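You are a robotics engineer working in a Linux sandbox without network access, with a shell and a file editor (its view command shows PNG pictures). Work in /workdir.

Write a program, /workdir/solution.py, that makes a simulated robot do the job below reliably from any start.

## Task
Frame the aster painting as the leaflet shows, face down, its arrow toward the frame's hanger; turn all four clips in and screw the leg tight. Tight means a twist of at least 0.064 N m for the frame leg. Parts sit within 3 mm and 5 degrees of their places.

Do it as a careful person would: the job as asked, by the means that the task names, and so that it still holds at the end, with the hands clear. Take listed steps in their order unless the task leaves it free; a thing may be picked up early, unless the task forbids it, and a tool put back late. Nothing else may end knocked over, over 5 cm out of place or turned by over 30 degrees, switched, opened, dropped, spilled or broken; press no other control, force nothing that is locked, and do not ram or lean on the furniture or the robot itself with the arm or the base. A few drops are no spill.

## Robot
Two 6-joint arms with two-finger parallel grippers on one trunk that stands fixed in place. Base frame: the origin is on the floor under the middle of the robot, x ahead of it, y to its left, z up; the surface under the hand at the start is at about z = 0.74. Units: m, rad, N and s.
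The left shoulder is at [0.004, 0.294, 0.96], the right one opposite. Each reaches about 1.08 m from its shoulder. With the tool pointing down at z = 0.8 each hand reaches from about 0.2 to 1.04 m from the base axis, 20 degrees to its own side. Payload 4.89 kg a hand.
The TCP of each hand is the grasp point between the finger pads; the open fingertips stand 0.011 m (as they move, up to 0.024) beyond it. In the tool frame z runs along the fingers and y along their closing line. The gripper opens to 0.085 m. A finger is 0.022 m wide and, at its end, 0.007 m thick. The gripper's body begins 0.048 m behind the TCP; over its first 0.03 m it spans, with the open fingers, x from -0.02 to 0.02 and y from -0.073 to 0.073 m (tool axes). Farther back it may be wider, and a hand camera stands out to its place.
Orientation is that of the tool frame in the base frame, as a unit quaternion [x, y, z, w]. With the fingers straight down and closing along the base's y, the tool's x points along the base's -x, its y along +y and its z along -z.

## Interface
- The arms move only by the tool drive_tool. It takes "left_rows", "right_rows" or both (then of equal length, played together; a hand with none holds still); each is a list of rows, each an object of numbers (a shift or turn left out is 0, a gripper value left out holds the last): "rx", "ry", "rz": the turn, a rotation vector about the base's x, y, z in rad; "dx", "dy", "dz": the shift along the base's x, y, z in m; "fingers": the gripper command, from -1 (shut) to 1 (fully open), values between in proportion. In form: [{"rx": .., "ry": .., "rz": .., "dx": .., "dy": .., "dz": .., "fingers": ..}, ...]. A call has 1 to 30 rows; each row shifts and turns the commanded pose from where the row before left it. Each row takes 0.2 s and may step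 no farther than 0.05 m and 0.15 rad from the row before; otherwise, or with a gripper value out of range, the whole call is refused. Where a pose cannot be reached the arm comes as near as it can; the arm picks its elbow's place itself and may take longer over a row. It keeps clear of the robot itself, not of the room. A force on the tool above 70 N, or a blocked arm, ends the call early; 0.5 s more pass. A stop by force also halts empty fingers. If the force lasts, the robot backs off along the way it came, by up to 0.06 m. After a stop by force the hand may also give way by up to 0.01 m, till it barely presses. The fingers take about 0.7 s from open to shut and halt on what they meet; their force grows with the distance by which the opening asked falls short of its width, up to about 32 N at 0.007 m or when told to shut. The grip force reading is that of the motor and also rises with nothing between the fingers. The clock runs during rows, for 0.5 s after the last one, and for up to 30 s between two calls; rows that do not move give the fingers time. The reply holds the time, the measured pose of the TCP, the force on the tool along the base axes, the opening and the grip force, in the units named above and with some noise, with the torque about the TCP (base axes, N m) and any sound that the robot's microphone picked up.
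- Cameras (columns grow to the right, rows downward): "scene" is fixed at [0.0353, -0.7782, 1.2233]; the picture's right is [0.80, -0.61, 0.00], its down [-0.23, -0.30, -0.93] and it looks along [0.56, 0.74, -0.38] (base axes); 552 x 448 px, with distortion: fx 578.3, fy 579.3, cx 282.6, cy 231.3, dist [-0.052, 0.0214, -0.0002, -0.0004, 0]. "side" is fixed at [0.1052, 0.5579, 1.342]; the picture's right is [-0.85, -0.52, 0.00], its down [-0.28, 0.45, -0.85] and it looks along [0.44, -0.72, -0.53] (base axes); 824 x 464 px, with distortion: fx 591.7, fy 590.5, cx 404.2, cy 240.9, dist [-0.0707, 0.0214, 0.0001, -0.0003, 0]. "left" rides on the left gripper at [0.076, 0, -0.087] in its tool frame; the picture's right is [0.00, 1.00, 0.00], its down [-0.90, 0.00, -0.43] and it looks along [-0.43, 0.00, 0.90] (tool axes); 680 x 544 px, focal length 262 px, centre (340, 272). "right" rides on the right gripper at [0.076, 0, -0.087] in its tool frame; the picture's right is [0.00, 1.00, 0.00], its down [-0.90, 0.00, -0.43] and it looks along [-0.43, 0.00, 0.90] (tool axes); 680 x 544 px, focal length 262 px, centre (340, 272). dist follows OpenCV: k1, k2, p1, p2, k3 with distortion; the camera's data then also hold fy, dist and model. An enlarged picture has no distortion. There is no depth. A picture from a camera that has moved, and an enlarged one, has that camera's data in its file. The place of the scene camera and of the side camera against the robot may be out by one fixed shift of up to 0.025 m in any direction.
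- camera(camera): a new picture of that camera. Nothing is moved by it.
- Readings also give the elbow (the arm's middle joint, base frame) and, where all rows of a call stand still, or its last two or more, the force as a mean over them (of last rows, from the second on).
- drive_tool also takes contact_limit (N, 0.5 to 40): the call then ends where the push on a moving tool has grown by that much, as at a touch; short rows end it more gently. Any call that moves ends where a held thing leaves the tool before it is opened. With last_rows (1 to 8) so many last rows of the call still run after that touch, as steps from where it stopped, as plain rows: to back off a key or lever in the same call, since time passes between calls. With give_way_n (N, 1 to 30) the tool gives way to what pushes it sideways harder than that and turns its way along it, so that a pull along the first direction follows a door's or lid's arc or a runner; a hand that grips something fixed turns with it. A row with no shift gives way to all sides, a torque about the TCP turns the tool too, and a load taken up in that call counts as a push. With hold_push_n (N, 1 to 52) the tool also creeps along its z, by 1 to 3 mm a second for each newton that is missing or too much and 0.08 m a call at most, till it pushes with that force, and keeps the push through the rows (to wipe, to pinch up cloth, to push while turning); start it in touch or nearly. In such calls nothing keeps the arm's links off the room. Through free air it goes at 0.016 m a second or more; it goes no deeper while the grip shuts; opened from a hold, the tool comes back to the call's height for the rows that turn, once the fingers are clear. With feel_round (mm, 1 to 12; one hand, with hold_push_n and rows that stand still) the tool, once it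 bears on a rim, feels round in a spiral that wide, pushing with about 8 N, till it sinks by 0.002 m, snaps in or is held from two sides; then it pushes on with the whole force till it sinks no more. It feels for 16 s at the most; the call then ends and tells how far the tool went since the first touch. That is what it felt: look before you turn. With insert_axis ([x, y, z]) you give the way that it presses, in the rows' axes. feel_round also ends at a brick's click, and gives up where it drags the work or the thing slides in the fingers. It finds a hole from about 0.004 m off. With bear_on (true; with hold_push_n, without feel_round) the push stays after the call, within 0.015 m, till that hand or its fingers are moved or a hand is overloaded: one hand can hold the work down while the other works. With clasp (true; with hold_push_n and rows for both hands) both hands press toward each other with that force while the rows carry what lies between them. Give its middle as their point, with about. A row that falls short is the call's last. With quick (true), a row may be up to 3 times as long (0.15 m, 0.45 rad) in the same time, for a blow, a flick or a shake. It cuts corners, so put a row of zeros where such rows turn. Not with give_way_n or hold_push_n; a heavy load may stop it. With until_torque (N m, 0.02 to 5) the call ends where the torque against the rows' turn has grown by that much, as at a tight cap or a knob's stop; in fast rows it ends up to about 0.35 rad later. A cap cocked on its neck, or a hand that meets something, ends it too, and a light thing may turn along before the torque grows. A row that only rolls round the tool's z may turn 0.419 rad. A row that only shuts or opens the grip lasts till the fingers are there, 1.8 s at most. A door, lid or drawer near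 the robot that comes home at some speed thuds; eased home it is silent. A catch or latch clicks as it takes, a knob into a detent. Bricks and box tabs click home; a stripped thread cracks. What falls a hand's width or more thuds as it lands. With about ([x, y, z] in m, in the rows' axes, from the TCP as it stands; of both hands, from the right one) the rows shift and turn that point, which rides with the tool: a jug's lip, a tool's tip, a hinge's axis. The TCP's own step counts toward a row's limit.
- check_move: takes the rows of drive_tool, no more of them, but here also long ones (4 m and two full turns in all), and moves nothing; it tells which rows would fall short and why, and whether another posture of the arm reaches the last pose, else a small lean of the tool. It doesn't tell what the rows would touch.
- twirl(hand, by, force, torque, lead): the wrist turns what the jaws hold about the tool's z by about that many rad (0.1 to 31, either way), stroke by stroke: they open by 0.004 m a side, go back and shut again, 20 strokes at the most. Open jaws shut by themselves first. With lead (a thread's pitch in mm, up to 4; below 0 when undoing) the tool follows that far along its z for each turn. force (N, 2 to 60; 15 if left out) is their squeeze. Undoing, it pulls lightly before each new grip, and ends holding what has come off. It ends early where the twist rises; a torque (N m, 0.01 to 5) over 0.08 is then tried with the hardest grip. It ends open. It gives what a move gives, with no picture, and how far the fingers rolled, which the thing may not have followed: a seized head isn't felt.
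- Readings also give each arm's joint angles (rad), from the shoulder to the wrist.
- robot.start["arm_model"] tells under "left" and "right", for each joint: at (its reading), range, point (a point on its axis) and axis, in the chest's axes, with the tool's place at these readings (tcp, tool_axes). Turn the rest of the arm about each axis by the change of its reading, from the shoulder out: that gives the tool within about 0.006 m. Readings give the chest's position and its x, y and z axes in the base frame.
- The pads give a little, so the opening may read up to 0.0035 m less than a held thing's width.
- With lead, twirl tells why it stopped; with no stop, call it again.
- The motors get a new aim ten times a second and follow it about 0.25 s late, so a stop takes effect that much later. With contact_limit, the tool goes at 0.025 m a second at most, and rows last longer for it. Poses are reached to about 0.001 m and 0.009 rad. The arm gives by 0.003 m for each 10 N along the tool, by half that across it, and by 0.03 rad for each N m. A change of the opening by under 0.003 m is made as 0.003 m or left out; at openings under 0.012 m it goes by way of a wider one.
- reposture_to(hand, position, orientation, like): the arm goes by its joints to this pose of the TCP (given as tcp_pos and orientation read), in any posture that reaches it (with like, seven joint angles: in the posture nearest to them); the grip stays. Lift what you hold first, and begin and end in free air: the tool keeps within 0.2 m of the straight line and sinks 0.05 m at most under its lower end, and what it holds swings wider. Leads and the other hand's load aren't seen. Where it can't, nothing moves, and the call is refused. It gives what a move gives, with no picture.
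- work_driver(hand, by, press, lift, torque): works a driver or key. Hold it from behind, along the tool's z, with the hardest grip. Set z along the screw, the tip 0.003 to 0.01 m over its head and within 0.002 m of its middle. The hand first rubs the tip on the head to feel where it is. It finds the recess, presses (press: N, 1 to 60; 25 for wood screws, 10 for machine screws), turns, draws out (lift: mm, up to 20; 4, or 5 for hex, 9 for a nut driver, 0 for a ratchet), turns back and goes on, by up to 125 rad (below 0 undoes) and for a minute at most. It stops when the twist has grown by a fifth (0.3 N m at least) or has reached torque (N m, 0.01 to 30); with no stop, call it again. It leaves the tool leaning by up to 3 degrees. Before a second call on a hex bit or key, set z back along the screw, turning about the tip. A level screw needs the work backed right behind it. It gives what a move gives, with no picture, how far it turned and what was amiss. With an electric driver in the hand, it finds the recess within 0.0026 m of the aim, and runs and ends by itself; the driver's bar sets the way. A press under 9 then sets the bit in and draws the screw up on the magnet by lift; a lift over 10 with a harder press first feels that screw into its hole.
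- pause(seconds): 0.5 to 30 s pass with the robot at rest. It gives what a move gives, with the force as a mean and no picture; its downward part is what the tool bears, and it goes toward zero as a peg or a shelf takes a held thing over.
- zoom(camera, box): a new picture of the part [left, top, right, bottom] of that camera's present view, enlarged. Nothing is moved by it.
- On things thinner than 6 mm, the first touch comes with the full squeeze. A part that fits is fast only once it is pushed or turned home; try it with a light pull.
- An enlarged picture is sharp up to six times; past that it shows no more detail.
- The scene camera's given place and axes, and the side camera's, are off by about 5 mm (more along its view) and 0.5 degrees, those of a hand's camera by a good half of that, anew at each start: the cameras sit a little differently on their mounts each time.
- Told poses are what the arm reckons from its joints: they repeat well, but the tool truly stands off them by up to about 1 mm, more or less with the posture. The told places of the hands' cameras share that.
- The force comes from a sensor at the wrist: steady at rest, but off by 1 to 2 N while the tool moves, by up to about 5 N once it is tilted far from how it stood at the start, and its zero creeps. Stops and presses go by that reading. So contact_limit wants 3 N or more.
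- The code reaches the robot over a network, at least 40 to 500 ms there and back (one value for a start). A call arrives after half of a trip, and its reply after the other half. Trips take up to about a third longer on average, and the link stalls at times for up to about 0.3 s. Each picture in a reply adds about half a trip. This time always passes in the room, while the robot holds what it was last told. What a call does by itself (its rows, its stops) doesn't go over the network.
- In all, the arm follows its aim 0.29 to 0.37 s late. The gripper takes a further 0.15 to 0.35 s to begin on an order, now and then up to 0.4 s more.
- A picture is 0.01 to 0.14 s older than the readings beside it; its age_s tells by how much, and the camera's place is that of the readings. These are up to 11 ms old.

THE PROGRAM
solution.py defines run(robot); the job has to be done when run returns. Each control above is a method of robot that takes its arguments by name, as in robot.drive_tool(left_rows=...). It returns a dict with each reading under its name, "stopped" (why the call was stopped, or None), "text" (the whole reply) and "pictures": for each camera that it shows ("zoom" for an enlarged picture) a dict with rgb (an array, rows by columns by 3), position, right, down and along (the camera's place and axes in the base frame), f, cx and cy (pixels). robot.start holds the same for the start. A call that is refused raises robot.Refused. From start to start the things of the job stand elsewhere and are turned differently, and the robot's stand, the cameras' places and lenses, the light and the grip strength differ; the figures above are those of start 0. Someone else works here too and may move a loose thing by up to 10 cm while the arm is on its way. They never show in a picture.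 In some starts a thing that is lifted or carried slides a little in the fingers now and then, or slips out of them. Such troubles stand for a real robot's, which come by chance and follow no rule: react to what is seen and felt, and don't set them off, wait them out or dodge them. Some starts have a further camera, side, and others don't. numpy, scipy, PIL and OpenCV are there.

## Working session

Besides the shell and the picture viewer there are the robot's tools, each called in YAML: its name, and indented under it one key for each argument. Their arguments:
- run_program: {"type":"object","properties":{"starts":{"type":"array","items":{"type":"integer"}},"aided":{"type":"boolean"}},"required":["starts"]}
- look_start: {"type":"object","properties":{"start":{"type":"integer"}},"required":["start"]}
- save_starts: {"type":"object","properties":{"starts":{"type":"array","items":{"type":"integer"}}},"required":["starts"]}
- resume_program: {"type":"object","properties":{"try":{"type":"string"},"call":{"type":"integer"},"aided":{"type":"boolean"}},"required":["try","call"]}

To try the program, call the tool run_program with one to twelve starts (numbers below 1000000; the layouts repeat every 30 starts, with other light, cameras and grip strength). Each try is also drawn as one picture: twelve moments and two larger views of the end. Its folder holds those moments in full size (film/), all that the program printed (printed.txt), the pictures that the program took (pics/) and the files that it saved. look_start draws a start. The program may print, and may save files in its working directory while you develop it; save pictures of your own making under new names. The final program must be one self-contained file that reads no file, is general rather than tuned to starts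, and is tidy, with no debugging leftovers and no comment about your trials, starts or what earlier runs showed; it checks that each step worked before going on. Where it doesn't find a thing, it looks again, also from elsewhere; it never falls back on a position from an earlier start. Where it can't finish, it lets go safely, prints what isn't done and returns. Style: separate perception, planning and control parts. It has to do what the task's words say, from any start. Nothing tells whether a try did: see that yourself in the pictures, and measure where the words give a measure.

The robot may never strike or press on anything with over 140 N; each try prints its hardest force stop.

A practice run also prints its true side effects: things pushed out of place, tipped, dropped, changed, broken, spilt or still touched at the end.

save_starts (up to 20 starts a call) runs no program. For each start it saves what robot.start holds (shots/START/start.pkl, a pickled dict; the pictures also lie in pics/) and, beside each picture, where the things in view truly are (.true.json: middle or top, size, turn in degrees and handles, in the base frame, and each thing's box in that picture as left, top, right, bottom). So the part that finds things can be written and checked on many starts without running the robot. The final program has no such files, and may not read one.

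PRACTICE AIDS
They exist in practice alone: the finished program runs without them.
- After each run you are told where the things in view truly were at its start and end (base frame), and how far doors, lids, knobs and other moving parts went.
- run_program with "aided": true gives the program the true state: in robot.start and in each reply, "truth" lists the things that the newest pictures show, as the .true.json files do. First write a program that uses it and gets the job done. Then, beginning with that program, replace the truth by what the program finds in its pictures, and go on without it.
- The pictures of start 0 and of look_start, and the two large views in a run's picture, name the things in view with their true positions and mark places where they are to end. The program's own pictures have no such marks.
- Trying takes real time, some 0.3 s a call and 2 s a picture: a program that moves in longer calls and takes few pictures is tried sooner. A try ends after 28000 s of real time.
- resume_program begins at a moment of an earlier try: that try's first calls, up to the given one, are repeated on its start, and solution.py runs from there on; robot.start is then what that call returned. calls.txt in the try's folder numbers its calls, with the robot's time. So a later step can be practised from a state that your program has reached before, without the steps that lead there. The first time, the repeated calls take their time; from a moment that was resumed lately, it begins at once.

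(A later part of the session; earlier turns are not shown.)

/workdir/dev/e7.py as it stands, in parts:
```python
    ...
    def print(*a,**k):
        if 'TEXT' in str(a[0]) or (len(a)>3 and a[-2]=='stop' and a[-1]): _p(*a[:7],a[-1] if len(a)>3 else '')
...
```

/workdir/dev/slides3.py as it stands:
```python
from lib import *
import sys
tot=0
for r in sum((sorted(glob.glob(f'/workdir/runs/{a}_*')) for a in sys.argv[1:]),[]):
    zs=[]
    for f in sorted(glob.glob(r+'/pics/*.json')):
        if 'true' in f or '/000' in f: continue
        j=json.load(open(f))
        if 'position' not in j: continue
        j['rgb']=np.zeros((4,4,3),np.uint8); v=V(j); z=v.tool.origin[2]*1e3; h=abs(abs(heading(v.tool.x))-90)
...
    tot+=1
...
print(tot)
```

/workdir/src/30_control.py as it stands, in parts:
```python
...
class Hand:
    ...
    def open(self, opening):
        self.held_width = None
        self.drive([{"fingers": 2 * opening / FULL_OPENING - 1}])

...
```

```bash
cd /workdir; cat src/10_perception.py
```

```text
# ---------------------------------------------------------------------------
# Perception
# ---------------------------------------------------------------------------

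def balanced(rgb, gains):
    """A picture times its gains; overexposed wood gets back its red, and white stays white."""
    colours = (rgb * gains).astype(np.float32)
    red, green, blue = np.moveaxis(colours, -1, 0)
    np.maximum(red, green + 0.8 * (green - blue), out=red, where=rgb[..., 0] > 245)
    colours[rgb.min(-1) > 240] = 250 * gains.mean()
    return colours


class View:
    """A hand camera's picture, with the tool's pose and opening at that time.

    `mount` is the camera's error on its mount, as a nudge of its pose; `gains` even out
    its exposure and colour cast.
    """

    def __init__(self, picture, tool, opening, mount, gains):
        self.rgb = cv2.GaussianBlur(balanced(picture["rgb"], gains), (0, 0), 0.6)
        self.focal, self.centre = picture["f"], np.array([picture["cx"], picture["cy"]])
        self.tool, self.opening = tool, opening
        self.told = Pose(np.asarray(picture["position"], float),
                         np.column_stack([picture[k] for k in ("right", "down", "along")]))
        self.camera = self.told.nudged(mount)

    def remounted(self, mount):
        self.camera = self.told.nudged(mount)
        return self

    def project(self, points, camera=None):
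        seen = (camera or self.camera).local(points)
        return self.centre + self.focal * seen[..., :2] / np.maximum(seen[..., 2:], 1e-3)

    def behind_hand(self, points):
        """Which points the gripper itself may hide."""
        eye, far = self.tool.local(self.camera.origin), self.tool.local(points)
        hidden = np.zeros(far.shape[:-1], bool)
        for face in (0.014, 0.0, -0.014):
            share = (face - eye[0]) / np.minimum(far[..., 0] - eye[0], -1e-6)
            side = np.abs(eye[1] + share * (far[..., 1] - eye[1])) - self.opening / 2
            back = fingertip(self.opening) + 0.005 - (eye[2] + share * (far[..., 2] - eye[2]))
            thickness = 0.014 + np.maximum(back - 0.02, 0) * 1.5
            finger = (back > 0) & (side > -0.005) & (side < thickness)
            hidden |= (share < 1) & (finger | (back > 0.048))
        return hidden

    def colours_at(self, pixels):
        """Colours at these pixels, NaN outside the picture."""
        spots = np.moveaxis(pixels[..., ::-1] - 0.5, -1, 0)
        return np.stack([ndimage.map_coordinates(self.rgb[..., k], spots, order=1, cval=np.nan)
                         for k in range(3)], -1)

    def colours(self, points):
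        """Colours at these points, NaN where they are out of sight."""
        colours = self.colours_at(self.project(points))
        colours[self.behind_hand(points)] = np.nan
        return colours


def woodiness(colours):
    red, _, blue = np.moveaxis(colours, -1, 0)
    return (red - blue) / (red + blue + 20)


def greenness(colours):
    red, green, blue = np.moveaxis(colours, -1, 0)
    return (2 * green - red - blue) / (2 * green + red + blue + 20)


def is_wood(colours):
    return woodiness(colours) > 0.22


def is_green(colours):
    return greenness(colours) > 0.035


def is_bare_board(colours):
    """Which colours are green and no redder than most green ones, as wood behind the pane is."""
    green = is_green(colours)
    redness = (colours[..., 0] - colours[..., 1]) / (colours[..., 0] + colours[..., 1] + 20)
    return green & (redness < np.median(redness[green]) + 0.04) if green.any() else green


def is_red(colours):
    red, green, blue = np.moveaxis(colours, -1, 0)
    return (red - green > 0.16 * (red + green)) & (green - blue < 0.5 * (red - green))


def is_violet(colours):
    _, green, blue = np.moveaxis(colours, -1, 0)
    return blue > 1.05 * green + 3


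def is_odd(colours):
    """Which colours differ in hue from the most common one."""
    hue = colours / (colours.sum(-1, keepdims=True) + 20)
    return np.abs(hue - np.nanmedian(hue.reshape(-1, 3), 0)).sum(-1) > 0.09


def is_seen(colours):
    return np.isfinite(colours[..., 0])


def share(test, colours):
    """The share of the seen colours that pass the test."""
    return test(colours).sum() / max(is_seen(colours).sum(), 1)


def grid(pose, size, step):
    """Points on a rectangle in the pose's x-y plane; rows run along x."""
    x, y = (np.arange(-n, n + 1) * step for n in np.round(np.array(size) / 2 / step))
    return pose.at(np.stack(np.broadcast_arrays(x[:, None], y[None, :], 0.0), -1))


def vote(views, points, test):
    """For each point: in how many views it passes the test, and in how many it is seen."""
    samples = [view.colours(points) for view in views]
    return sum(test(c).astype(int) for c in samples), sum(is_seen(c).astype(int) for c in samples)


def within(pose, size, points):
    return np.all(np.abs(pose.local(points)[..., :2]) <= np.array(size) / 2, -1)


def stencil(outer, inner, yaw, step):
    """An averaging kernel over a turned rectangle, less an inner one."""
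    span = np.hypot(*outer)
    cells, middle = grid(Pose.level([0, 0, 0]), (span, span), step), Pose.level([0, 0, 0], yaw)
    kernel = within(middle, outer, cells)
    if inner is not None:
        kernel &= ~within(middle, inner, cells)
    return kernel / kernel.sum()


def average(image, kernel):
    return cv2.filter2D(image.astype(np.float32), -1, kernel.astype(np.float32),
                        borderType=cv2.BORDER_CONSTANT)


def best_matches(score, yaws, plane, points, least, apart):
    """Level poses at the peaks of score(yaw), a map over a plane's grid points; the best first."""
    best, best_yaw = np.full(points.shape[:2], -np.inf), np.zeros(points.shape[:2])
    for yaw in yaws:
        scores = score(yaw)
        best_yaw[scores > best] = yaw
        best = np.maximum(best, scores)
    poses = []
    while best.max() > least:
        peak = np.unravel_index(best.argmax(), best.shape)
        poses.append(Pose.level(points[peak], heading(plane.x) + best_yaw[peak]))
        best[np.linalg.norm(points - points[peak], axis=-1) < apart] = -np.inf
    return poses


def rectangle(size):
    """The four sides of a rectangle, anticlockwise, as pairs of points."""
    corners = np.array([[1, -1, 0], [1, 1, 0], [-1, 1, 0], [-1, -1, 0]]) * np.append(size, 0) / 2
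    return np.stack([corners, np.roll(corners, -1, 0)], 1)


def trace_edges(view, sides, outward, reach, contrast, floor):
    """The strongest edge within reach of each stretch of these sides.

    Returns the side's number and the edge's pixel for each stretch that has one,
    and for each side how many of its stretches are in sight.
    """
    shares = np.linspace(0.06, 0.94, 20)[:, None, None] + np.linspace(-0.02, 0.02, 5)[None, :, None]
    numbers, marks, in_sight = [], [], []
    for number, ((start, end), out) in enumerate(zip(sides, outward)):
        points = start + shares * (end - start)
        pixels = view.project(points)
        along = unit(view.project(end) - view.project(start))
        across = np.array([along[1], -along[0]])
        across *= np.sign((view.project(start + 0.001 * out) - view.project(start)) @ across) or 1
        span = reach * view.focal / view.camera.local((start + end) / 2)[2] + 2
        offsets = np.arange(-span, span + 0.25, 0.5)
        profile = view.colours_at(pixels[:, :, None] + offsets[:, None] * across).mean(1)
        strength = contrast(profile[:, :-4], profile[:, 4:])
        usable = np.isfinite(strength).all(1) & ~view.behind_hand(points).any(1)
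        in_sight.append(usable.sum())
        for pixel, row in zip(pixels[usable, 2], strength[usable]):
            peak = row.argmax()
            if 0 < peak < len(row) - 1 and row[peak] > floor:
                before, top, after = row[peak - 1:peak + 2]
                fine = 0.5 * (before - after) / min(before - 2 * top + after, -1e-9)
                numbers.append(number)
                marks.append(pixel + (offsets[peak + 2] + 0.5 * fine) * across)
    return np.array(numbers, int), np.reshape(marks, (-1, 2)), np.array(in_sight)


def fit_outline(views, outline, spread, reaches, contrast, floor):
    """Fit numbers, all 0 at first, so that an outline lies on the pictures' edges.

    outline(numbers, view) gives the sides, their outward directions and the camera;
    `spread` is how far each number is likely to be off. Returns the numbers and, for
    each side, the share of it that lies on an edge (NaN if it is out of sight).
    """
    def misses(numbers, traces):
        parts = []
        for view, (which, marks, _) in zip(views, traces):
            sides, _, camera = outline(numbers, view)
            ends = view.project(sides, camera)[which]
            along, offset = unit(ends[:, 1] - ends[:, 0]), marks - ends[:, 0]
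            scale = camera.local(sides.mean(1))[which, 2] / view.focal
            parts.append((along[:, 0] * offset[:, 1] - along[:, 1] * offset[:, 0]) * scale)
        return np.concatenate(parts)

    def softened(numbers, traces, noise):
        error = misses(numbers, traces) / noise
        return np.concatenate([np.sign(error) * np.sqrt(np.log1p(error ** 2)), numbers / spread])

    spread = np.asarray(spread, float)
    numbers = np.zeros(len(spread))
    for reach in reaches:
        traces = []
        for view in views:
            sides, outward, camera = outline(numbers, view)
            as_seen = view.camera.carrying(camera.relative(Pose(np.zeros(3), np.eye(3))))
            traces.append(trace_edges(view, as_seen.at(sides), outward, reach, contrast, floor))
        numbers = least_squares(softened, numbers, x_scale=spread, args=(traces, reach / 4),
                                max_nfev=25).x
    in_sight = sum(trace[2] for trace in traces)
    hits = np.concatenate([trace[0] for trace in traces])[np.abs(misses(numbers, traces)) < 0.0012]
    on_edge = np.bincount(hits, minlength=len(in_sight))
    return numbers, on_edge / np.where(in_sight > 4, in_sight, np.nan)


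def borne_out(support, least):
    """Whether a rectangle's sides that are in sight fix its pose and all lie on edges."""
    seen = np.isfinite(support)
    return seen[0::2].any() and seen[1::2].any() and support[seen].min() > least


def wood_ends(inner, outer):
    step = inner - outer
    return (step[..., 0] - step[..., 1]) / (inner + outer)[..., :2].mean((1, 2))[:, None]


def colour_changes(inner, outer):
    return np.abs(inner - outer).mean(-1) / (inner + outer).mean((1, 2))[:, None]


def slid(pose, numbers):
    """A pose after a shift along its x and y and a turn about its z."""
    return pose.nudged([numbers[0], numbers[1], 0, 0, 0, numbers[2]])


def outline_of(pose, size):
    sides = rectangle(size)
    return pose.at(sides), unit(sides.mean(1)) @ pose.axes.T


def fit_wooden_top(view, guess, size, reaches=(0.008, 0.003, 0.0015), least=0.4):
    """The pose of a level wooden rectangle near the guess, or None if it isn't there.

    Its size may give a little, as bright wood looks larger than it is.
    """
    def outline(numbers, view):
        return *outline_of(slid(guess, numbers), size + numbers[3]), view.camera

    spread = (0.01, 0.01, 0.1, 0.0006)
    numbers, support = fit_outline([view], outline, spread, reaches, wood_ends, 0.02)
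    return slid(guess, numbers) if borne_out(support, least) else None


def find_ring(view, plane, size, radius):
    """The middle of the clearest circle of this radius in a patch of a plane, and its contrast."""
    step = radius / 20
    points = grid(plane, np.array(size) + 2.4 * radius, step)
    colours = np.log(view.colours(points) + 10)
    slopes = np.nan_to_num(np.stack(np.gradient(colours, axis=(0, 1))))
    score = np.zeros(points.shape[:2])
    for angle in np.radians(np.arange(0, 360, 10)):
        way = np.array([np.cos(angle), np.sin(angle)])
        across = np.sqrt(np.abs(np.tensordot(way, slopes, 1)).mean(-1))
        score += ndimage.shift(across, -20 * way, order=1) / 36
    best = np.unravel_index(ndimage.gaussian_filter(score, 0.8).argmax(), score.shape)
    return points[best], score[best] / max(np.median(score), 1e-6)


def board_gains(view):
    """The gains that give the board, the greenest thing on the table, its true colour."""
    colours = view.colours(grid(Pose.level([0.42, 0, BOARD_HEIGHT_GUESS]), (0.5, 1.0), 0.005))
    colours = colours[is_seen(colours)]
    green = greenness(colours)
    return BOARD_COLOUR / np.median(colours[green > np.percentile(green, 75)], 0)


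# --- the frame

def spot_frame(views, rim_height):
    """Search the table for a ring of wood with the green board round it."""
    step = 0.003
    table = Pose.level([0.5, 0, rim_height])
    points = grid(table, (0.7, 1.2), step)
    (wood, seen), (green, _) = vote(views, points, is_wood), vote(views, points, is_green)
    wood, green = wood / np.maximum(seen, 1), green / np.maximum(seen, 1)

    def score(yaw):
        return (average(wood, stencil(FRAME_SIZE, REBATE_SIZE, yaw, step))
                + average(green - wood, stencil(FRAME_SIZE + 0.024, FRAME_SIZE, yaw, step)))

    found = best_matches(score, range(-90, 90, 3), table, points, least=1.2, apart=0.2)
    return found[0] if found else None


def spot_board(views, height):
    """The middle of the green board's top, y along its length, or None."""
    points = grid(Pose.level([0.5, 0, height]), (0.8, 1.4), 0.004)
    green, seen = vote(views, points, is_green)
    labels, count = ndimage.label(ndimage.binary_opening(green > seen / 3, iterations=2))
    if count == 0:
        return None
    largest = labels == np.bincount(labels[labels > 0]).argmax()
    middle, size, angle = cv2.minAreaRect(points[largest][:, :2].astype(np.float32))
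    return Pose.level([*middle, height], wrap(angle + (90 if size[0] > size[1] else 0), 180))


def calibrate(views, frame, height_known):
    """The camera's error on its mount and the frame's pose, from views all round it."""
    def placed(numbers):
        return slid(frame, numbers).shifted(numbers[3] * Z)

    def outline(numbers, view):
        return *outline_of(placed(numbers), FRAME_SIZE), view.told.nudged(numbers[4:])

    spread = (0.01, 0.01, 0.1, 1e-5 if height_known else 0.02) + (0.004,) * 3 + (0.008,) * 3
    numbers, support = fit_outline(views, outline, spread, (0.012, 0.004, 0.0015, 0.001),
                                   wood_ends, 0.02)
    return (numbers[4:], placed(numbers)) if borne_out(support, 0.5) else None


def facing_from_hanger(view, frame):
    """The frame's pose with its x away from the hanger, or None if no hanger shows."""
    bare = [share(is_wood, view.colours(grid(frame.shifted(side * 0.065 * frame.x),
                                             (0.004, 0.036), 0.001))) for side in (-1, 1)]
    if abs(bare[0] - bare[1]) < 0.4:
        return None
    return frame if bare[0] < bare[1] else frame.turned(turn(Z, 180))


@dataclass(frozen=True, eq=False)
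class Clip:
    """A turn clip in the frame's axes: its screw, and the way that it points."""
    screw: np.ndarray
    pointing: float

    @property
    def inward(self):
        across = np.argmax(np.abs(self.screw[:2]) - REBATE_SIZE / 2)
        return heading(-sign(self.screw[across]) * np.eye(3)[across])

    @property
    def to_go(self):
        return wrap(self.inward - self.pointing)


def find_clips(view, frame):
    """The turn clips in sight: dark bars with a bright screw head at one end, on the rim."""
    step = 0.0004
    points = grid(frame.shifted(0.0015 * Z), FRAME_SIZE, step)
    spots = frame.local(points)[..., :2]
    colours = view.colours(points)
    red, _, blue = np.moveaxis(colours, -1, 0)
    on_rim = ((np.abs(spots) - REBATE_SIZE / 2).max(-1) > 0.003) & np.isfinite(red)
    if on_rim.sum() < 1000:
        return []
    wood = np.median(red[on_rim])
    red, blue = np.nan_to_num(red / wood, nan=1.0), np.nan_to_num(blue / wood)
    radii = np.linalg.norm(grid(Pose.level([0, 0, 0]), (0.01, 0.01), step), axis=-1)
    head, plate = radii < SCREW_RADIUS - 0.0004, np.abs(radii - SCREW_RADIUS - 0.001) < 0.0005
    metal = np.clip((0.3 - red + blue) / 0.15, 0, 1) * (red < 0.75) * ~is_green(colours)
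    headness = average(blue, head / head.sum()) - average(red, plate / plate.sum())
    headness[~on_rim | (average(metal, plate / plate.sum()) < 0.2)] = -np.inf
    clips = []
    while headness.max() > -0.15 and len(clips) < 4:
        screw = spots.reshape(-1, 2)[headness.argmax()]
        distance = np.linalg.norm(spots - screw, axis=-1)
        headness[distance < 0.03] = -np.inf
        near = (distance > 0.009) & (distance < 0.019)
        ways, weights = unit(spots[near] - screw), metal[near]
        way = max(ways[::10], key=lambda way: weights[ways @ way > 0.96].sum())
        for _ in range(3):
            way = unit((weights * (ways @ way > 0.9)) @ ways + 1e-9 * way)
        if weights[ways @ way > 0.98].mean() > 0.5:
            clips.append(Clip(np.append(screw, 0), heading(way)))
    return clips


def find_boss(view, frame):
    """The middle of the boss's top on a backboard that lies in the frame, or None."""
    top = frame.shifted((top_of("backboard") + BOSS_HEIGHT) * Z)
    middle, contrast = find_ring(view, top, (0.07, 0.03), BOSS_RADIUS)
    return middle if contrast > 1.6 else None


# --- the sheets and their stands

def find_stands(views, board, frame):
    """The tops of the holders and of the leg's block: wood that hides the board in every view."""
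    step = 0.0015
    points = grid(board, (0.6, 1.0), step)
    bare = vote(views, points, is_bare_board)[0] > 0
    wood = vote(views, points, is_wood)[0] > 0
    islands = ndimage.binary_fill_holes(bare) & ~bare
    covered = ndimage.binary_closing(islands & wood, np.ones((5, 5)))
    covered &= ~within(frame, FRAME_SIZE + 0.01, points)

    def blobs(size, yaws, least):
        def score(yaw):
            return (average(covered, stencil(size + 0.002, None, yaw, step))
                    - average(covered, stencil(size + 0.016, size + 0.006, yaw, step)))

        return best_matches(score, yaws, board, points + STAND_HEIGHT * Z, least, apart=0.06)

    return blobs(HOLDER_SIZE, range(-90, 90, 2), 0.5), blobs(BLOCK_SIZE, range(-45, 45, 3), 0.7)


def fit_standing(view, holder):
    """The sheet in a holder, x up and z toward the camera, or None if none stands there."""
    foot = holder.origin - STAND_HEIGHT * Z
    toward = holder.x * sign(holder.local(view.camera.origin)[0])
    upright = Pose(foot + SHEET_SIZE[0] / 2 * Z, axes_from(Z, toward))

    def placed(numbers, shift):
        return upright.shifted((shift + numbers[0]) * upright.y).turned(
            turn(upright.y, np.degrees(numbers[1])), foot)

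    def fit_from(shift):
        def outline(numbers, view):
            sides, outward = outline_of(placed(numbers, shift), SHEET_SIZE + [0, numbers[2]])
            return sides[[0, 1, 3]], outward[[0, 1, 3]], view.camera

        numbers, support = fit_outline([view], outline, (0.01, 0.03, 0.002), (0.006, 0.003, 0.002),
                                       colour_changes, 0.015)
        return np.nansum(support), placed(numbers, shift)

    support, sheet = max(map(fit_from, (0.0, -0.01, 0.01, -0.02, 0.02)), key=lambda fit: fit[0])
    return sheet if support > 1.3 else None


def read_face(view, face):
    """What sheet this face (z toward the camera) belongs to, and the sheet's own pose.

    The pose is None for the backboard's blank side, which tells nothing of the boss.
    """
    points = grid(face, SHEET_SIZE - 0.014, 0.001)
    colours = view.colours(points)
    x, y = np.moveaxis(face.local(points)[..., :2], -1, 0)
    ends, window = np.abs(y) > 0.061, (np.abs(x) < 0.028) & (np.abs(y) > 0.036) & (np.abs(y) < 0.05)

    def posed(x_sign, z_sign):
        return Pose(face.origin, axes_from(sign(x_sign) * face.x, z_sign * face.z))

    if share(is_wood, colours[ends | window]) > 0.6:
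        odd = ndimage.binary_closing(is_odd(colours), iterations=2)
        labels, _ = ndimage.label(ndimage.binary_opening(odd, iterations=2))
        for label, box in enumerate(ndimage.find_objects(labels), 1):
            blob = labels == label
            if blob.sum() > 60 and np.abs(y[box]).max() < 0.02:
                return "backboard", posed(x[blob].mean(), 1)
        return "backboard", None
    if share(is_green, colours[window]) > 0.5:
        return "pane" if share(is_green, colours[ends]) > 0.5 else "mount", face
    red, violet = is_red(colours), is_violet(colours)
    if red.sum() > max(violet.sum(), 200):
        widths = red.sum(1)
        rows = np.flatnonzero(widths)
        head = x[widths > 0.7 * widths.max(), 0].mean() - x[rows, 0].mean()
        return "painting", posed(-head, 1)
    if violet.sum() > 200:
        return "painting", posed(-x[violet].mean(), -1)
    return None, None
```

```bash
cd /workdir; cat dev/d.py dev/lib.py build.sh dev/wrap.py dev/x_show.py; ls runs/053_start647/film; python3 - <<'E'
from PIL import Image
import glob
fs=['runs/053_start647/pics/%s.png'%n for n in ('115_left','117_left','125_left','128_left','130_left','142_left','144_left','146_left','149_left')]
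W=Image.new('RGB',(680*3,544*3))
for i,f in enumerate(fs):
    W.paste(Image.open(f).convert('RGB'),(680*(i%3),544*(i//3)))
W=W.resize((1530,1224)); W.save('tmp/m647.png')
E
```

```text
import pickle,cv2,numpy as np
STARTS=[0,16,18,20,22,23,41,58]
def data(s):
    p,T=pickle.load(open(f'/workdir/runs/012_start{s}/data.pkl','rb'))
    return {x['tag']:x for x in p},T
def mont(out,ims,cols,sc=1.0,labels=None):
    o=[]
    for k,i in enumerate(ims):
        i=np.ascontiguousarray(np.clip(i,0,255).astype(np.uint8))
        if i.ndim==2: i=np.dstack([i]*3)
        if sc!=1: i=cv2.resize(i,None,fx=sc,fy=sc,interpolation=cv2.INTER_AREA)
        if labels: cv2.putText(i,str(labels[k]),(4,14),0,0.45,(255,255,0),1)
        o.append(i)
    H=max(i.shape[0] for i in o);W=max(i.shape[1] for i in o)
    def pad(i):
        z=np.zeros((H,W,3),np.uint8); z[:i.shape[0],:i.shape[1]]=i; return z
    o=[pad(i) for i in o]
    while len(o)%cols: o.append(np.zeros((H,W,3),np.uint8))
    cv2.imwrite(out,np.vstack([np.hstack(o[i:i+cols]) for i in range(0,len(o),cols)])[:,:,::-1])
import glob
src=''.join(open(f).read() for f in sorted(glob.glob('/workdir/src/[0-9]*.py')))
exec(compile(src,'sol','exec'))
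from d import *
np.set_printoptions(precision=2,suppress=True,linewidth=200)
CAMAX=np.array([[0,1,0],[-0.9032,0,-0.4292],[-0.4292,0,0.9032]]).T
def V(p,mount=np.zeros(6),gap=0.085,gains=np.ones(3)):
    R=np.column_stack([p['right'],p['down'],p['along']])@CAMAX.T
    tool=Pose(np.array(p['position'])-R@[0.076,0,-0.087],R)
    return View(p,tool,gap,mount,gains)
import json,os
def views(run):
    """views of a dev run, in order; each has .n .where .truth"""
    d=glob.glob(f'/workdir/runs/{run}*')[0] if not os.path.isdir(f'/workdir/runs/{run}') else f'/workdir/runs/{run}'
    meta=pickle.load(open(d+'/views.pkl','rb'))
    fs=sorted(f for f in glob.glob(d+'/pics/*.png') if not os.path.basename(f).startswith('000'))
    fs=fs[len(fs)-len(meta):] if len(fs)>len(meta) else fs
    out=[]
    for m,f in zip(meta,fs):
        out.append(Lazy(m,f))
    return out
class Lazy:
    def __init__(s,m,f): s.m=m; s.f=f; s.n=m['n']; s.where=m['where']; s.truth=m['truth']; s.name=m['name']
    def __call__(s):
        m=s.m; p=dict(rgb=cv2.imread(s.f)[:,:,::-1],f=262.5,cx=340.,cy=272.,position=m['told'][0],right=m['told'][1][:,0],down=m['told'][1][:,1],along=m['told'][1][:,2])
        j=json.load(open(s.f[:-4]+'.json')); p.update(f=j['f'],cx=j['cx'],cy=j['cy'])
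        assert np.allclose(j['position'],p['position'],atol=1e-3),s.f
        v=View(p,Pose(*m['tool']),m['opening'],m['mount'],m.get('gains',np.ones(3))); v.raw=p['rgb']; return v
#!/bin/sh
# build.sh final | build.sh dev [extra.py]
cd /workdir
if [ "$1" = final ]; then cat src/[0-9]*.py > solution.py; else cat src/[0-9]*.py $2 dev/wrap.py > solution.py; fi
python3 -m py_compile solution.py && wc -l solution.py


# ======== development wrapper (not part of the final program) ========
import pickle as _pickle, traceback as _tb, inspect as _inspect
np.set_printoptions(precision=4, suppress=True, linewidth=220)
_LOG = open('log.txt', 'w')
_VIEWS = []
_TRUTH = {}
def _log(*a):
    print(*a, file=_LOG); _LOG.flush()
def _fmt(x):
    if isinstance(x, Pose): return 'P(%s x%s z%s)' % ((x.origin*1e3).round(1), x.x.round(3), x.z.round(3))
    if isinstance(x, Clip): return 'Clip(%s,%.0f)' % ((x.screw[:2]*1e3).round(1), x.to_go)
    if isinstance(x, (list, tuple)): return '[' + ', '.join(_fmt(i) for i in x) + ']'
    if isinstance(x, (float, np.floating)): return '%.4f' % x
    return str(x).replace('\n', '')
def _where():
    return '>'.join(f.function for f in _inspect.stack(0)[::-1] if isinstance(f.frame.f_locals.get('self'), Job) and f.function not in ('work', 'go', 'look_from'))
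class _Robot:
    def __init__(s, r): s.r = r; s.start = r.start; s.Refused = r.Refused; s.n = 0; s.last = {}
    def __getattr__(s, name):
        def call(**k):
            s.n += 1
            rep = getattr(s.r, name)(**k)
            side = k.get('hand') or ('left' if 'left_rows' in k else 'right' if 'right_rows' in k else None)
            o = '%d %s %s' % (s.n, _where(), name[:5])
            if side and side+'_tcp_pos' in rep:
                g = lambda key: rep.get(side+'_'+key)
                o += ' %s t%.0f p%s F%s M%s gap %.1f/%.0f q7 %.1f' % (side[0], rep['time_s'], (np.array(g('tcp_pos'))*1e3).round(1), g('contact_force'), g('moment'), g('finger_gap')*1e3, g('grasp_force'), g('joint angles')[-1])
                ex = [l for l in rep['text'].split('\n') if not l.startswith(('left_', 'right_', 'chest', 'time_s', 'left joints', 'right joints'))]
                if ex: o += ' || ' + ' | '.join(ex)[:260]
            _log(o)
            for t in rep.get('truth', []):
                v = {q: t[q] for q in ('centre', 'yaw', 'tilt', 'now') if q in t}
                if s.last.get(t['name']) != v and name == 'camera':
                    s.last[t['name']] = v; _log('      T', t['name'], *v.values())
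                _TRUTH[t['name']] = t
            return rep
        return call
def _trace(name):
    f = globals()[name]
    def g(*a, **k):
        r = f(*a, **k); _log('    =', name, _fmt(r)); return r
    globals()[name] = g
for _n in TRACED if 'TRACED' in globals() else ('spot_frame', 'spot_board', 'calibrate', 'fit_wooden_top', 'find_clips', 'find_boss', 'find_stands', 'fit_standing', 'read_face', 'find_lying', 'find_leg'):
    if _n in globals(): _trace(_n)
_look = Hand.look
def _look2(self):
    v = _look(self)
    _VIEWS.append(dict(n=self.robot.n, where=_where(), name=self.name, tool=(v.tool.origin, v.tool.axes), opening=v.opening, mount=self.mount, gains=self.gains, told=(v.told.origin, v.told.axes), truth=dict(_TRUTH)))
    return v
Hand.look = _look2
_hu = Hand.height_under
def _hu2(self, *a):
    r = _hu(self, *a); _log('    = height', _fmt(r)); return r
Hand.height_under = _hu2
_run = run
def run(robot):
    try:
        (dev_run if 'dev_run' in globals() else _run)(_Robot(robot))
    except Exception:
        _log(_tb.format_exc()); print(_tb.format_exc()[-700:])
    _pickle.dump(_VIEWS, open('views.pkl', 'wb'))
def dev_run(robot):
    s = robot.start
    print([s[k] for k in ('right_tcp_pos', 'right_orientation', 'right_contact_force', 'right_finger_gap')])
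    rep = robot.camera(camera='right')
    for t in rep.get('truth', []):
        if t['name'] in ('acrylic pane', 'picture frame'): print(t['name'], t['centre'], t.get('yaw'), t.get('tilt'), t.get('foot_top_z'))
00_0s.png
01_25s.png
02_45s.png
03_78s.png
04_111s.png
05_139s.png
06_181s.png
07_219s.png
08_277s.png
09_346s.png
10_416s.png
11_507s.png
```

View /workdir/tmp/m647.png

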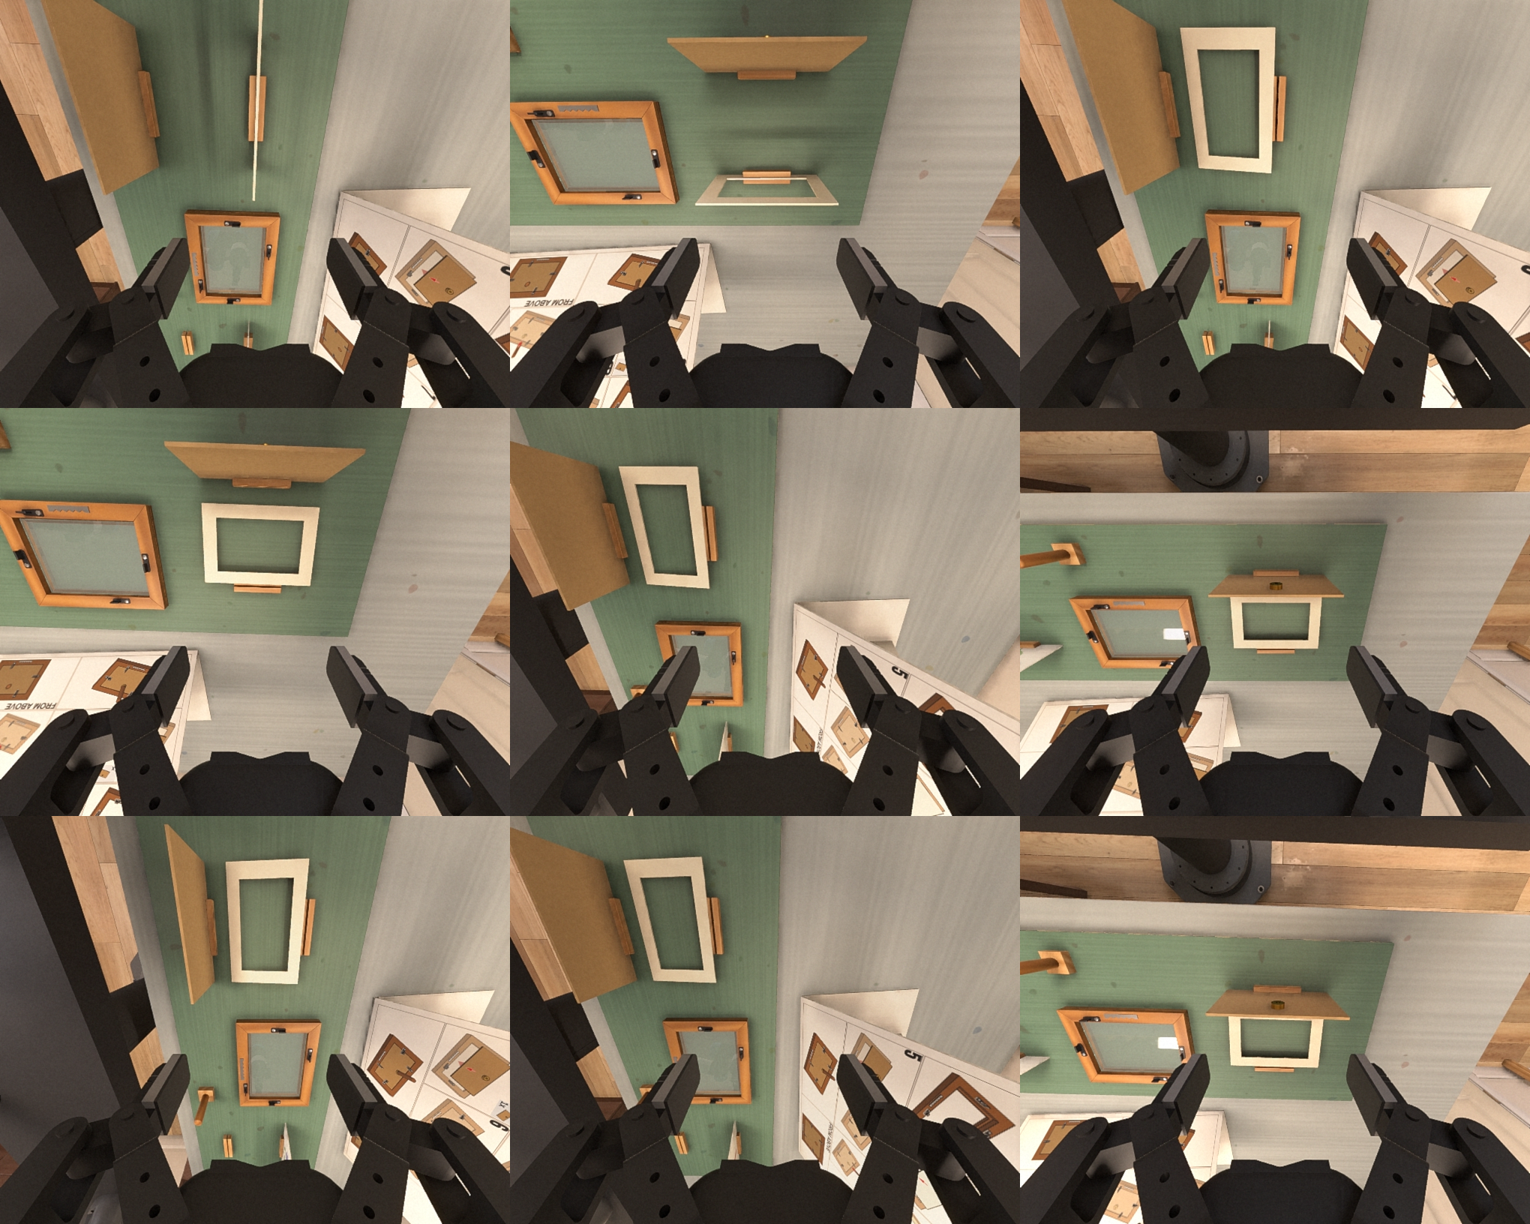

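```bash
cd /workdir; cat > dev/x_state.py <<'E'
def dev_run(robot):
    s = robot.start
    print(s['text'][:1100])
    for cam in ('left', 'scene'):
        rep = robot.camera(camera=cam)
        for t in rep.get('truth', []):
            if t['name'] in ('window mount',): print(t)
E
./build.sh dev dev/x_state.py
```

```text
1465 solution.py
```

resume_program:
  try: "053_start647"
  call: 96
  aided: true

```text
start 647: the program ran to its end; ended at 241 s after 2 calls; force stops 0; side effects: frame mount is still touched; picture: runs/054_start647/film.png
truly, at the start (base frame, m): acrylic pane middle [0.345, -0.225, 0.799], turned -90.0 degrees; window mount middle [0.48, 0.255, 0.799], turned -90.0 degrees; aster painting middle [0.48, -0.225, 0.799], turned -90.0 degrees; frame backboard middle [0.341, 0.255, 0.799], turned -90.0 degrees; frame leg middle [0.31, -0.055, 0.788], turned -90.0 degrees; picture frame leaflet middle [0.719, -0.052, 0.873], turned -86.0 degrees; right turn clip middle [0.448, -0.068, 0.767], turned to 0.0 degrees (shut 0.0, open 90.0); near turn clip middle [0.392, -0.033, 0.767], turned to 0.0 degrees (shut 0.0, open 90.0); picture frame middle [0.45, 0.015, 0.757], turned -90.0 degrees; far turn clip middle [0.508, 0.047, 0.767], turned to 0.0 degrees (shut 0.0, open 90.0); picture frame drawing board middle [0.42, 0.015, 0.75], turned -90.0 degrees; left turn clip middle [0.452, 0.098, 0.767], turned to 0.0 degrees (shut 0.0, open 90.0)
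truly, at the end (base frame, m): acrylic pane middle [0.45, 0.018, 0.755], turned -90.0 degrees; window mount middle [0.48, 0.255, 0.819], turned -90.0 degrees; aster painting middle [0.48, -0.225, 0.799], turned -90.0 degrees; frame backboard middle [0.34, 0.255, 0.799], turned -90.0 degrees; frame leg middle [0.31, -0.055, 0.788], turned -90.0 degrees; left turn clip middle [0.452, 0.101, 0.767], turned to 0.0 degrees (shut 0.0, open 90.0); far turn clip middle [0.508, 0.049, 0.767], turned to 0.0 degrees (shut 0.0, open 90.0); picture frame middle [0.45, 0.018, 0.757], turned -90.0 degrees; picture frame drawing board middle [0.42, 0.015, 0.75], turned -90.0 degrees; near turn clip middle [0.392, -0.031, 0.767], turned to 0.0 degrees (shut 0.0, open 90.0); right turn clip middle [0.448, -0.065, 0.767], turned to 0.0 degrees (shut 0.0, open 90.0); picture frame leaflet middle [0.719, -0.052, 0.873], turned -86.0 degrees
truly, parts that move: right turn clip turns from 0 (shut) to 90 (open) degrees: 0 at the start, 0 to 0 on the way, 0 at the end; near turn clip turns from 0 (shut) to 90 (open) degrees: 0 at the start, 0 to 0 on the way, 0 at the end; far turn clip turns from 0 (shut) to 90 (open) degrees: 0 at the start, 0 to 0 on the way, 0 at the end; left turn clip turns from 0 (shut) to 90 (open) degrees: 0 at the start, 0 to 0 on the way, 0 at the end
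time_s: 239.9
left_tcp_pos: [0.4806, 0.2556, 0.848]
left_orientation: [0.707, 0.708, 0.003, 0.003]
left_contact_force: [0.6, 0.2, -0.5]
left_moment: [-0.03, 0.09, 0.0]
left_finger_gap: 0.0013
left_grasp_force: 15.0
left_joint angles: [0.072, 0.157, 0.0, 2.25, 2.414, 1.571, -1.497]
left_elbow: [0.1261, 0.4081, 1.3799]
right_tcp_pos: [0.4234, -0.335, 1.0481]
right_orientation: [-0.001, 1.0, 0.003, -0.002]
right_contact_force: [0.2, -0.1, -0.4]
right_moment: [0.02, 0.02, -0.02]
right_finger_gap: 0.0
right_grasp_force: 16.7
right_joint angles: [-0.141, -0.328, 0.0, 2.082, 1.751, 1.564, -0.145]
right_elbow: [-0.0741, -0.394, 1.362]
left joints allow a turn about the tool's z of: [1.571, -4.538]
chest position: [0.0001, -0.0001, 0.9598]
chest axes: [[1.0, 0.0, 0.0], [0.0, 1.0, 0.0], [0.0, 0.0, 1.0]]
{'name': 'window mount', 'centre': [0.48, 0.255, 0.819], 'size': [0.152, 0.102, 0.002], 'yaw': -90.0, 'tilt': 90, 'foot_top_z': [0.768, 0.87]}
{'name': 'window mount', 'centre': [0.48, 0.255, 0.819], 'size': [0.152, 0.102, 0.002], 'yaw': -90.0, 'tilt': 90, 'foot_top_z': [0.768, 0.87]}
```

resume_program:
  try: "053_start647"
  call: 97
  aided: true

```text
start 647: the program ran to its end; ended at 243 s after 2 calls; force stops 0; side effects: none; picture: runs/055_start647/film.png
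truly, at the start (base frame, m): acrylic pane middle [0.345, -0.225, 0.799], turned -90.0 degrees; window mount middle [0.48, 0.255, 0.799], turned -90.0 degrees; aster painting middle [0.48, -0.225, 0.799], turned -90.0 degrees; frame backboard middle [0.341, 0.255, 0.799], turned -90.0 degrees; frame leg middle [0.31, -0.055, 0.788], turned -90.0 degrees; picture frame leaflet middle [0.719, -0.052, 0.873], turned -86.0 degrees; right turn clip middle [0.448, -0.068, 0.767], turned to 0.0 degrees (shut 0.0, open 90.0); near turn clip middle [0.392, -0.033, 0.767], turned to 0.0 degrees (shut 0.0, open 90.0); picture frame middle [0.45, 0.015, 0.757], turned -90.0 degrees; far turn clip middle [0.508, 0.047, 0.767], turned to 0.0 degrees (shut 0.0, open 90.0); picture frame drawing board middle [0.42, 0.015, 0.75], turned -90.0 degrees; left turn clip middle [0.452, 0.098, 0.767], turned to 0.0 degrees (shut 0.0, open 90.0)
truly, at the end (base frame, m): acrylic pane middle [0.45, 0.018, 0.755], turned -90.0 degrees; window mount middle [0.425, 0.255, 0.755], turned -90.0 degrees; aster painting middle [0.48, -0.225, 0.799], turned -90.0 degrees; frame backboard middle [0.34, 0.255, 0.799], turned -90.0 degrees; frame leg middle [0.31, -0.055, 0.788], turned -90.0 degrees; left turn clip middle [0.452, 0.101, 0.767], turned to 0.0 degrees (shut 0.0, open 90.0); far turn clip middle [0.508, 0.049, 0.767], turned to 0.0 degrees (shut 0.0, open 90.0); picture frame middle [0.45, 0.018, 0.757], turned -90.0 degrees; picture frame drawing board middle [0.42, 0.015, 0.75], turned -90.0 degrees; near turn clip middle [0.392, -0.031, 0.767], turned to 0.0 degrees (shut 0.0, open 90.0); right turn clip middle [0.448, -0.065, 0.767], turned to 0.0 degrees (shut 0.0, open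 90.0); picture frame leaflet middle [0.719, -0.052, 0.873], turned -86.0 degrees
truly, parts that move: right turn clip turns from 0 (shut) to 90 (open) degrees: 0 at the start, 0 to 0 on the way, 0 at the end; near turn clip turns from 0 (shut) to 90 (open) degrees: 0 at the start, 0 to 0 on the way, 0 at the end; far turn clip turns from 0 (shut) to 90 (open) degrees: 0 at the start, 0 to 0 on the way, 0 at the end; left turn clip turns from 0 (shut) to 90 (open) degrees: 0 at the start, 0 to 0 on the way, 0 at the end
time_s: 242.0
left_tcp_pos: [0.4734, 0.1981, 0.9019]
left_orientation: [0.66, 0.751, 0.002, 0.002]
left_contact_force: [1.7, 0.8, -0.1]
left_moment: [-0.13, 0.27, 0.02]
left_finger_gap: 0.0
left_grasp_force: 16.1
left_joint angles: [0.204, 0.091, 0.0, 2.138, 2.236, 1.573, -1.237]
left_elbow: [0.0961, 0.4051, 1.3829]
right_tcp_pos: [0.4233, -0.3351, 1.0481]
right_orientation: [-0.001, 1.0, 0.003, -0.001]
right_contact_force: [0.5, -0.4, -0.5]
right_moment: [0.06, 0.08, -0.02]
right_finger_gap: 0.0
right_grasp_force: 16.7
right_joint angles: [-0.141, -0.328, 0.0, 2.082, 1.751, 1.564, -0.145]
right_elbow: [-0.0741, -0.394, 1.362]
left joints allow a turn about the tool's z of: [1.745, -4.189]
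chest position: [-0.0, -0.0001, 0.9598]
chest axes: [[1.0, 0.0, 0.0001], [0.0, 1.0, 0.0], [-0.0001, 0.0, 1.0]]
stopped in row 6 (left hand): the held thing left the tool; the commanded pose is now the measured one
{'name': 'window mount', 'centre': [0.425, 0.255, 0.755], 'size': [0.152, 0.102, 0.002], 'yaw': -90.0, 'tilt': 7, 'foot_top_z': [0.748, 0.763]}
{'name': 'window mount', 'centre': [0.425, 0.255, 0.755], 'size': [0.152, 0.102, 0.002], 'yaw': -90.0, 'tilt': 7, 'foot_top_z': [0.748, 0.763]}
```

```bash
cd /workdir; ./build.sh final; grep -il "slipped" runs/*/printed.txt | while read f; do echo $f: $(grep -i "slipped" $f | head -3 | cut -c1-150); done; echo; grep -l "held thing" runs/*/log.txt runs/*/printed.txt 2>/dev/null | while read f; do echo $f: $(grep -c "held thing" $f); done; ls runs | sed 's/_start.*//' | uniq -c | tr '\n' ' '; cd dev; python3 slides3.py 053 2>&1 | tail -15
```

```text
1395 solution.py
runs/024_start208/printed.txt: The backboard has slipped.
runs/033_start441/printed.txt: The mount has slipped.
runs/039_start479/printed.txt: The pane has slipped. The mount has slipped.
runs/053_start647/printed.txt: The mount has slipped.

runs/016_start26/log.txt: 1
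runs/039_start479/log.txt: 2
runs/006_start1/printed.txt: 1
runs/011_start10/printed.txt: 1
runs/011_start11/printed.txt: 1
runs/011_start12/printed.txt: 1
runs/011_start13/printed.txt: 1
runs/011_start2/printed.txt: 1
runs/011_start3/printed.txt: 1
runs/011_start4/printed.txt: 2
runs/011_start5/printed.txt: 1
runs/011_start6/printed.txt: 1
runs/011_start7/printed.txt: 1
runs/011_start8/printed.txt: 2
runs/011_start9/printed.txt: 1
runs/036_start441/printed.txt: 1
runs/055_start647/printed.txt: 1
      1 002       1 004       1 005       1 006       1 007       1 008       1 009       1 010      12 011       8 012       1 013       4 014       2 015      12 016       4 017      12 018       8 019       1 020       1 021       2 022      12 023       4 024      12 025      12 026      12 027      12 033       2 034       1 035       1 036       1 037       1 038       2 039       2 040       1 041      12 042       1 043       1 044       3 045       2 046       1 047      12 048       1 049       1 050       1 051      12 052      12 053       1 054       1 055 053_start641 [ 0.  5.  5. -1.] 4
053_start645 [34.  0. -0. -1.] 4
053_start647 [-0.] 1
12
```

```bash
cd /workdir; F='s/ M\[[^]]*\]//; s/stopped in row.*changed.*/TOUCH/; s/lay_in>//; s/<genexpr>>//; s/lay_down>stand_in_frame/sif/'; for r in 016_start26 039_start479; do echo == $r; grep -B3 -A6 "held thing" runs/$r/log.txt | sed -E "$F" | cut -c1-230; done; echo; cat runs/024_start208/printed.txt; cat dev/slides3.py; cd dev; for r in 026 027 033 042 048 052; do python3 slides3.py $r 2>&1 | tail -13; done
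```

```text
== 016_start26
90 <lambda>>take_sheet drive l t190 p[429.7 304.2 881.9] F[0.3, -0.2, 0.5] gap 25.5/0 q7 -1.6
91 <lambda>>take_sheet drive l t193 p[430.6 303.5 855.7] F[0.3, -0.1, 0.3] gap 25.5/0 q7 -1.6
92 <lambda>>take_sheet drive l t194 p[430.5 303.5 855.7] F[0.0, -0.1, 0.4] gap 2.0/37 q7 -1.6
93 <lambda>>take_sheet drive l t196 p[430.1 303.5 875.2] F[0.0, 0.3, -0.2] gap 0.0/35 q7 -1.6 || stopped in row 4 (left hand): the held thing left the tool; the commanded pose is now the measured one
94 <lambda>>take_sheet>measure_stand drive l t198 p[428.8 229.  932.7] F[0.2, 0.4, 0.1] gap 85.3/0 q7 -1.4
95 <lambda>>take_sheet>measure_stand camer
    = fit_wooden_top P([430.2 305.8 759.7] x[1.    0.003 0.   ] z[0. 0. 1.])
96 <lambda>>take_sheet>inspect drive l t202 p[415.2 306.  953.5] F[0.4, -0.1, 0.3] gap 85.3/0 q7 -0.1
97 <lambda>>take_sheet>inspect camer
    = fit_standing P([430.4 306.3 798.7] x[0.005 0.    1.   ] z[-1.    -0.003  0.005])
== 039_start479
60 take_standing>pick drive r t131 p[ 295.8 -174.7  910.9] F[-0.4, 0.1, -0.1] gap 24.3/0 q7 -1.2
61 take_standing>pick drive r t134 p[ 296.3 -174.4  870.2] F[-0.1, -0.3, 0.0] gap 24.3/0 q7 -1.2
62 take_standing>pick drive r t136 p[ 296.3 -174.4  870.2] F[-0.1, -0.2, -0.1] gap 2.1/14 q7 -1.2
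63 take_standing>pick drive r t138 p[ 295.7 -174.6  890.2] F[-0.1, -0.1, -0.4] gap 0.0/14 q7 -1.2 || stopped in row 4 (right hand): the held thing left the tool; the commanded pose is now the measured one
64 take_standing>measure_stand drive r t140 p[297.8 -99.8 933.9] F[-0.5, -0.4, -0.2] gap 84.7/0 q7 -1.0
65 take_standing>measure_stand camer
      T acrylic pane [0.294, -0.175, 0.799] -90.0 89
    = fit_wooden_top P([ 295.9 -175.3  760.7] x[ 1.    -0.002  0.   ] z[0. 0. 1.])
66 take_standing>inspect drive r t144 p[ 282.7 -175.9  954. ] F[-0.1, 0.1, -0.2] gap 84.7/0 q7 0.4
67 take_standing>inspect camer
--
105 take_standing>pick drive l t243 p[430.6 305.  868.8] F[0.8, -0.9, 0.7] gap 23.9/0 q7 -1.6
106 take_standing>pick drive l t245 p[430.6 305.  868.8] F[0.7, -0.9, 0.5] gap 2.1/14 q7 -1.6
107 take_standing>pick drive l t247 p[430.4 305.1 889.5] F[0.4, -0.5, -0.2] gap 2.1/14 q7 -1.6
108 sif>see_frame>go_over>carry drive l t250 p[400.9  62.  902.4] F[0.4, 0.8, 1.0] gap 0.0/16 q7 -0.5 || stopped in row 12 (left hand): the held thing left the tool; the commanded pose is now the measured one
109 take_standing>measure_stand drive l t252 p[427.6 228.4 934.4] F[0.5, 0.2, -0.3] gap 85.1/0 q7 -1.5
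110 take_standing>measure_stand camer
      T window mount [0.368, 0.075, 0.766] -57.0 1
    = fit_wooden_top P([430.3 305.  760.7] x[ 1.    -0.002  0.   ] z[0. 0. 1.])
111 take_standing>inspect drive l t257 p[416.8 304.8 952.9] F[-0.3, -0.3, 0.5] gap 85.1/0 q7 -0.1
112 take_standing>inspect camer

The backboard has slipped.
Stopped: the backboard can't be brought into the frame. Not done: laying in the backboard, turning the clips in, screwing the leg on.
from lib import *
import sys
tot=0
for r in sum((sorted(glob.glob(f'/workdir/runs/{a}_*')) for a in sys.argv[1:]),[]):
    zs=[]
    for f in sorted(glob.glob(r+'/pics/*.json')):
        if 'true' in f or '/000' in f: continue
        j=json.load(open(f))
        if 'position' not in j: continue
        j['rgb']=np.zeros((4,4,3),np.uint8); v=V(j); z=v.tool.origin[2]*1e3; h=abs(abs(heading(v.tool.x))-90)
        if 25<h<40 and z<886 and z>800: zs.append(z)
    tot+=1
    d=[z-n for z,n in zip(zs,(827.8,835.5,837.5,839))]
    if len(zs)!=4 or max(np.abs(d))>3.5: print(os.path.basename(r),np.round(d,0),len(zs))
print(tot)
026_start301 [23. 15. 15. 14.] 4
026_start302 [23. 16. 17. 15.] 4
026_start303 [23. 18. 16. 15.] 4
026_start304 [24. 17. 16. 14.] 4
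026_start305 [24. 17. 16. 15.] 4
026_start306 [21. 15. 16. 15.] 4
026_start307 [22. 16. 16. 16.] 4
026_start308 [24. 14. 15. 14.] 4
026_start309 [24. 17. 16. 16.] 4
026_start310 [23. 15. 15. 15.] 4
026_start311 [22. 16. 15. 14.] 4
026_start312 [23. 15. 15. 14.] 4
12
027_start313 [24. 16. 15. 15.] 4
027_start314 [23. 16. 15. 15.] 4
027_start315 [24. 16. 15. 15.] 4
027_start316 [23. 16. 17. 14.] 4
027_start317 [22. 16. 15. 15.] 4
027_start318 [23. 15. 16. 13.] 4
027_start319 [22. 15. 16. 14.] 4
027_start320 [29. 15. 16. 15.] 4
027_start321 [22. 15. 15. 14.] 4
027_start322 [22. 15. 15. 13.] 4
027_start323 [23. 16. 16. 16.] 4
027_start324 [24. 15. 16. 14.] 4
12
033_start414 [23. 16. 34. 15.] 4
033_start424 [22. 16. 16. 14.] 4
033_start440 [23. 15. 17. 15.] 4
033_start441 [23.] 1
033_start448 [24. 16. 16. 15.] 4
033_start451 [24. 17. 16. 17.] 4
033_start454 [23. 15. 16. 14.] 4
033_start458 [23. 16. 15. 15.] 4
033_start471 [24. 15. 16. 15.] 4
033_start479 [53.] 1
033_start495 [23. 15. 16. 15.] 4
033_start497 [22. 21. 16. 14.] 4
12
042_start601 [15. 14. 14. 14.] 4
042_start602 [14. 12. 14. 13.] 4
042_start603 [14. 13. 13. 13.] 4
042_start604 [14. 13. 14. 13.] 4
042_start605 [14. 13. 14. 12.] 4
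042_start606 [15. 13. 13. 13.] 4
042_start607 [14. 14. 15. 14.] 4
042_start608 [14. 14. 14. 14.] 4
042_start609 [13. 13. 14. 13.] 4
042_start610 [18. 14. 14. 14.] 4
042_start611 [17. 12. 14. 14.] 4
042_start612 [14. 14. 13. 14.] 4
12
048_start614 [ 0.  7.  1. -0.] 4
048_start621 [-0. -1.  4. -1.] 4
048_start623 [-1.  5.  4. -1.] 4
12
12
```

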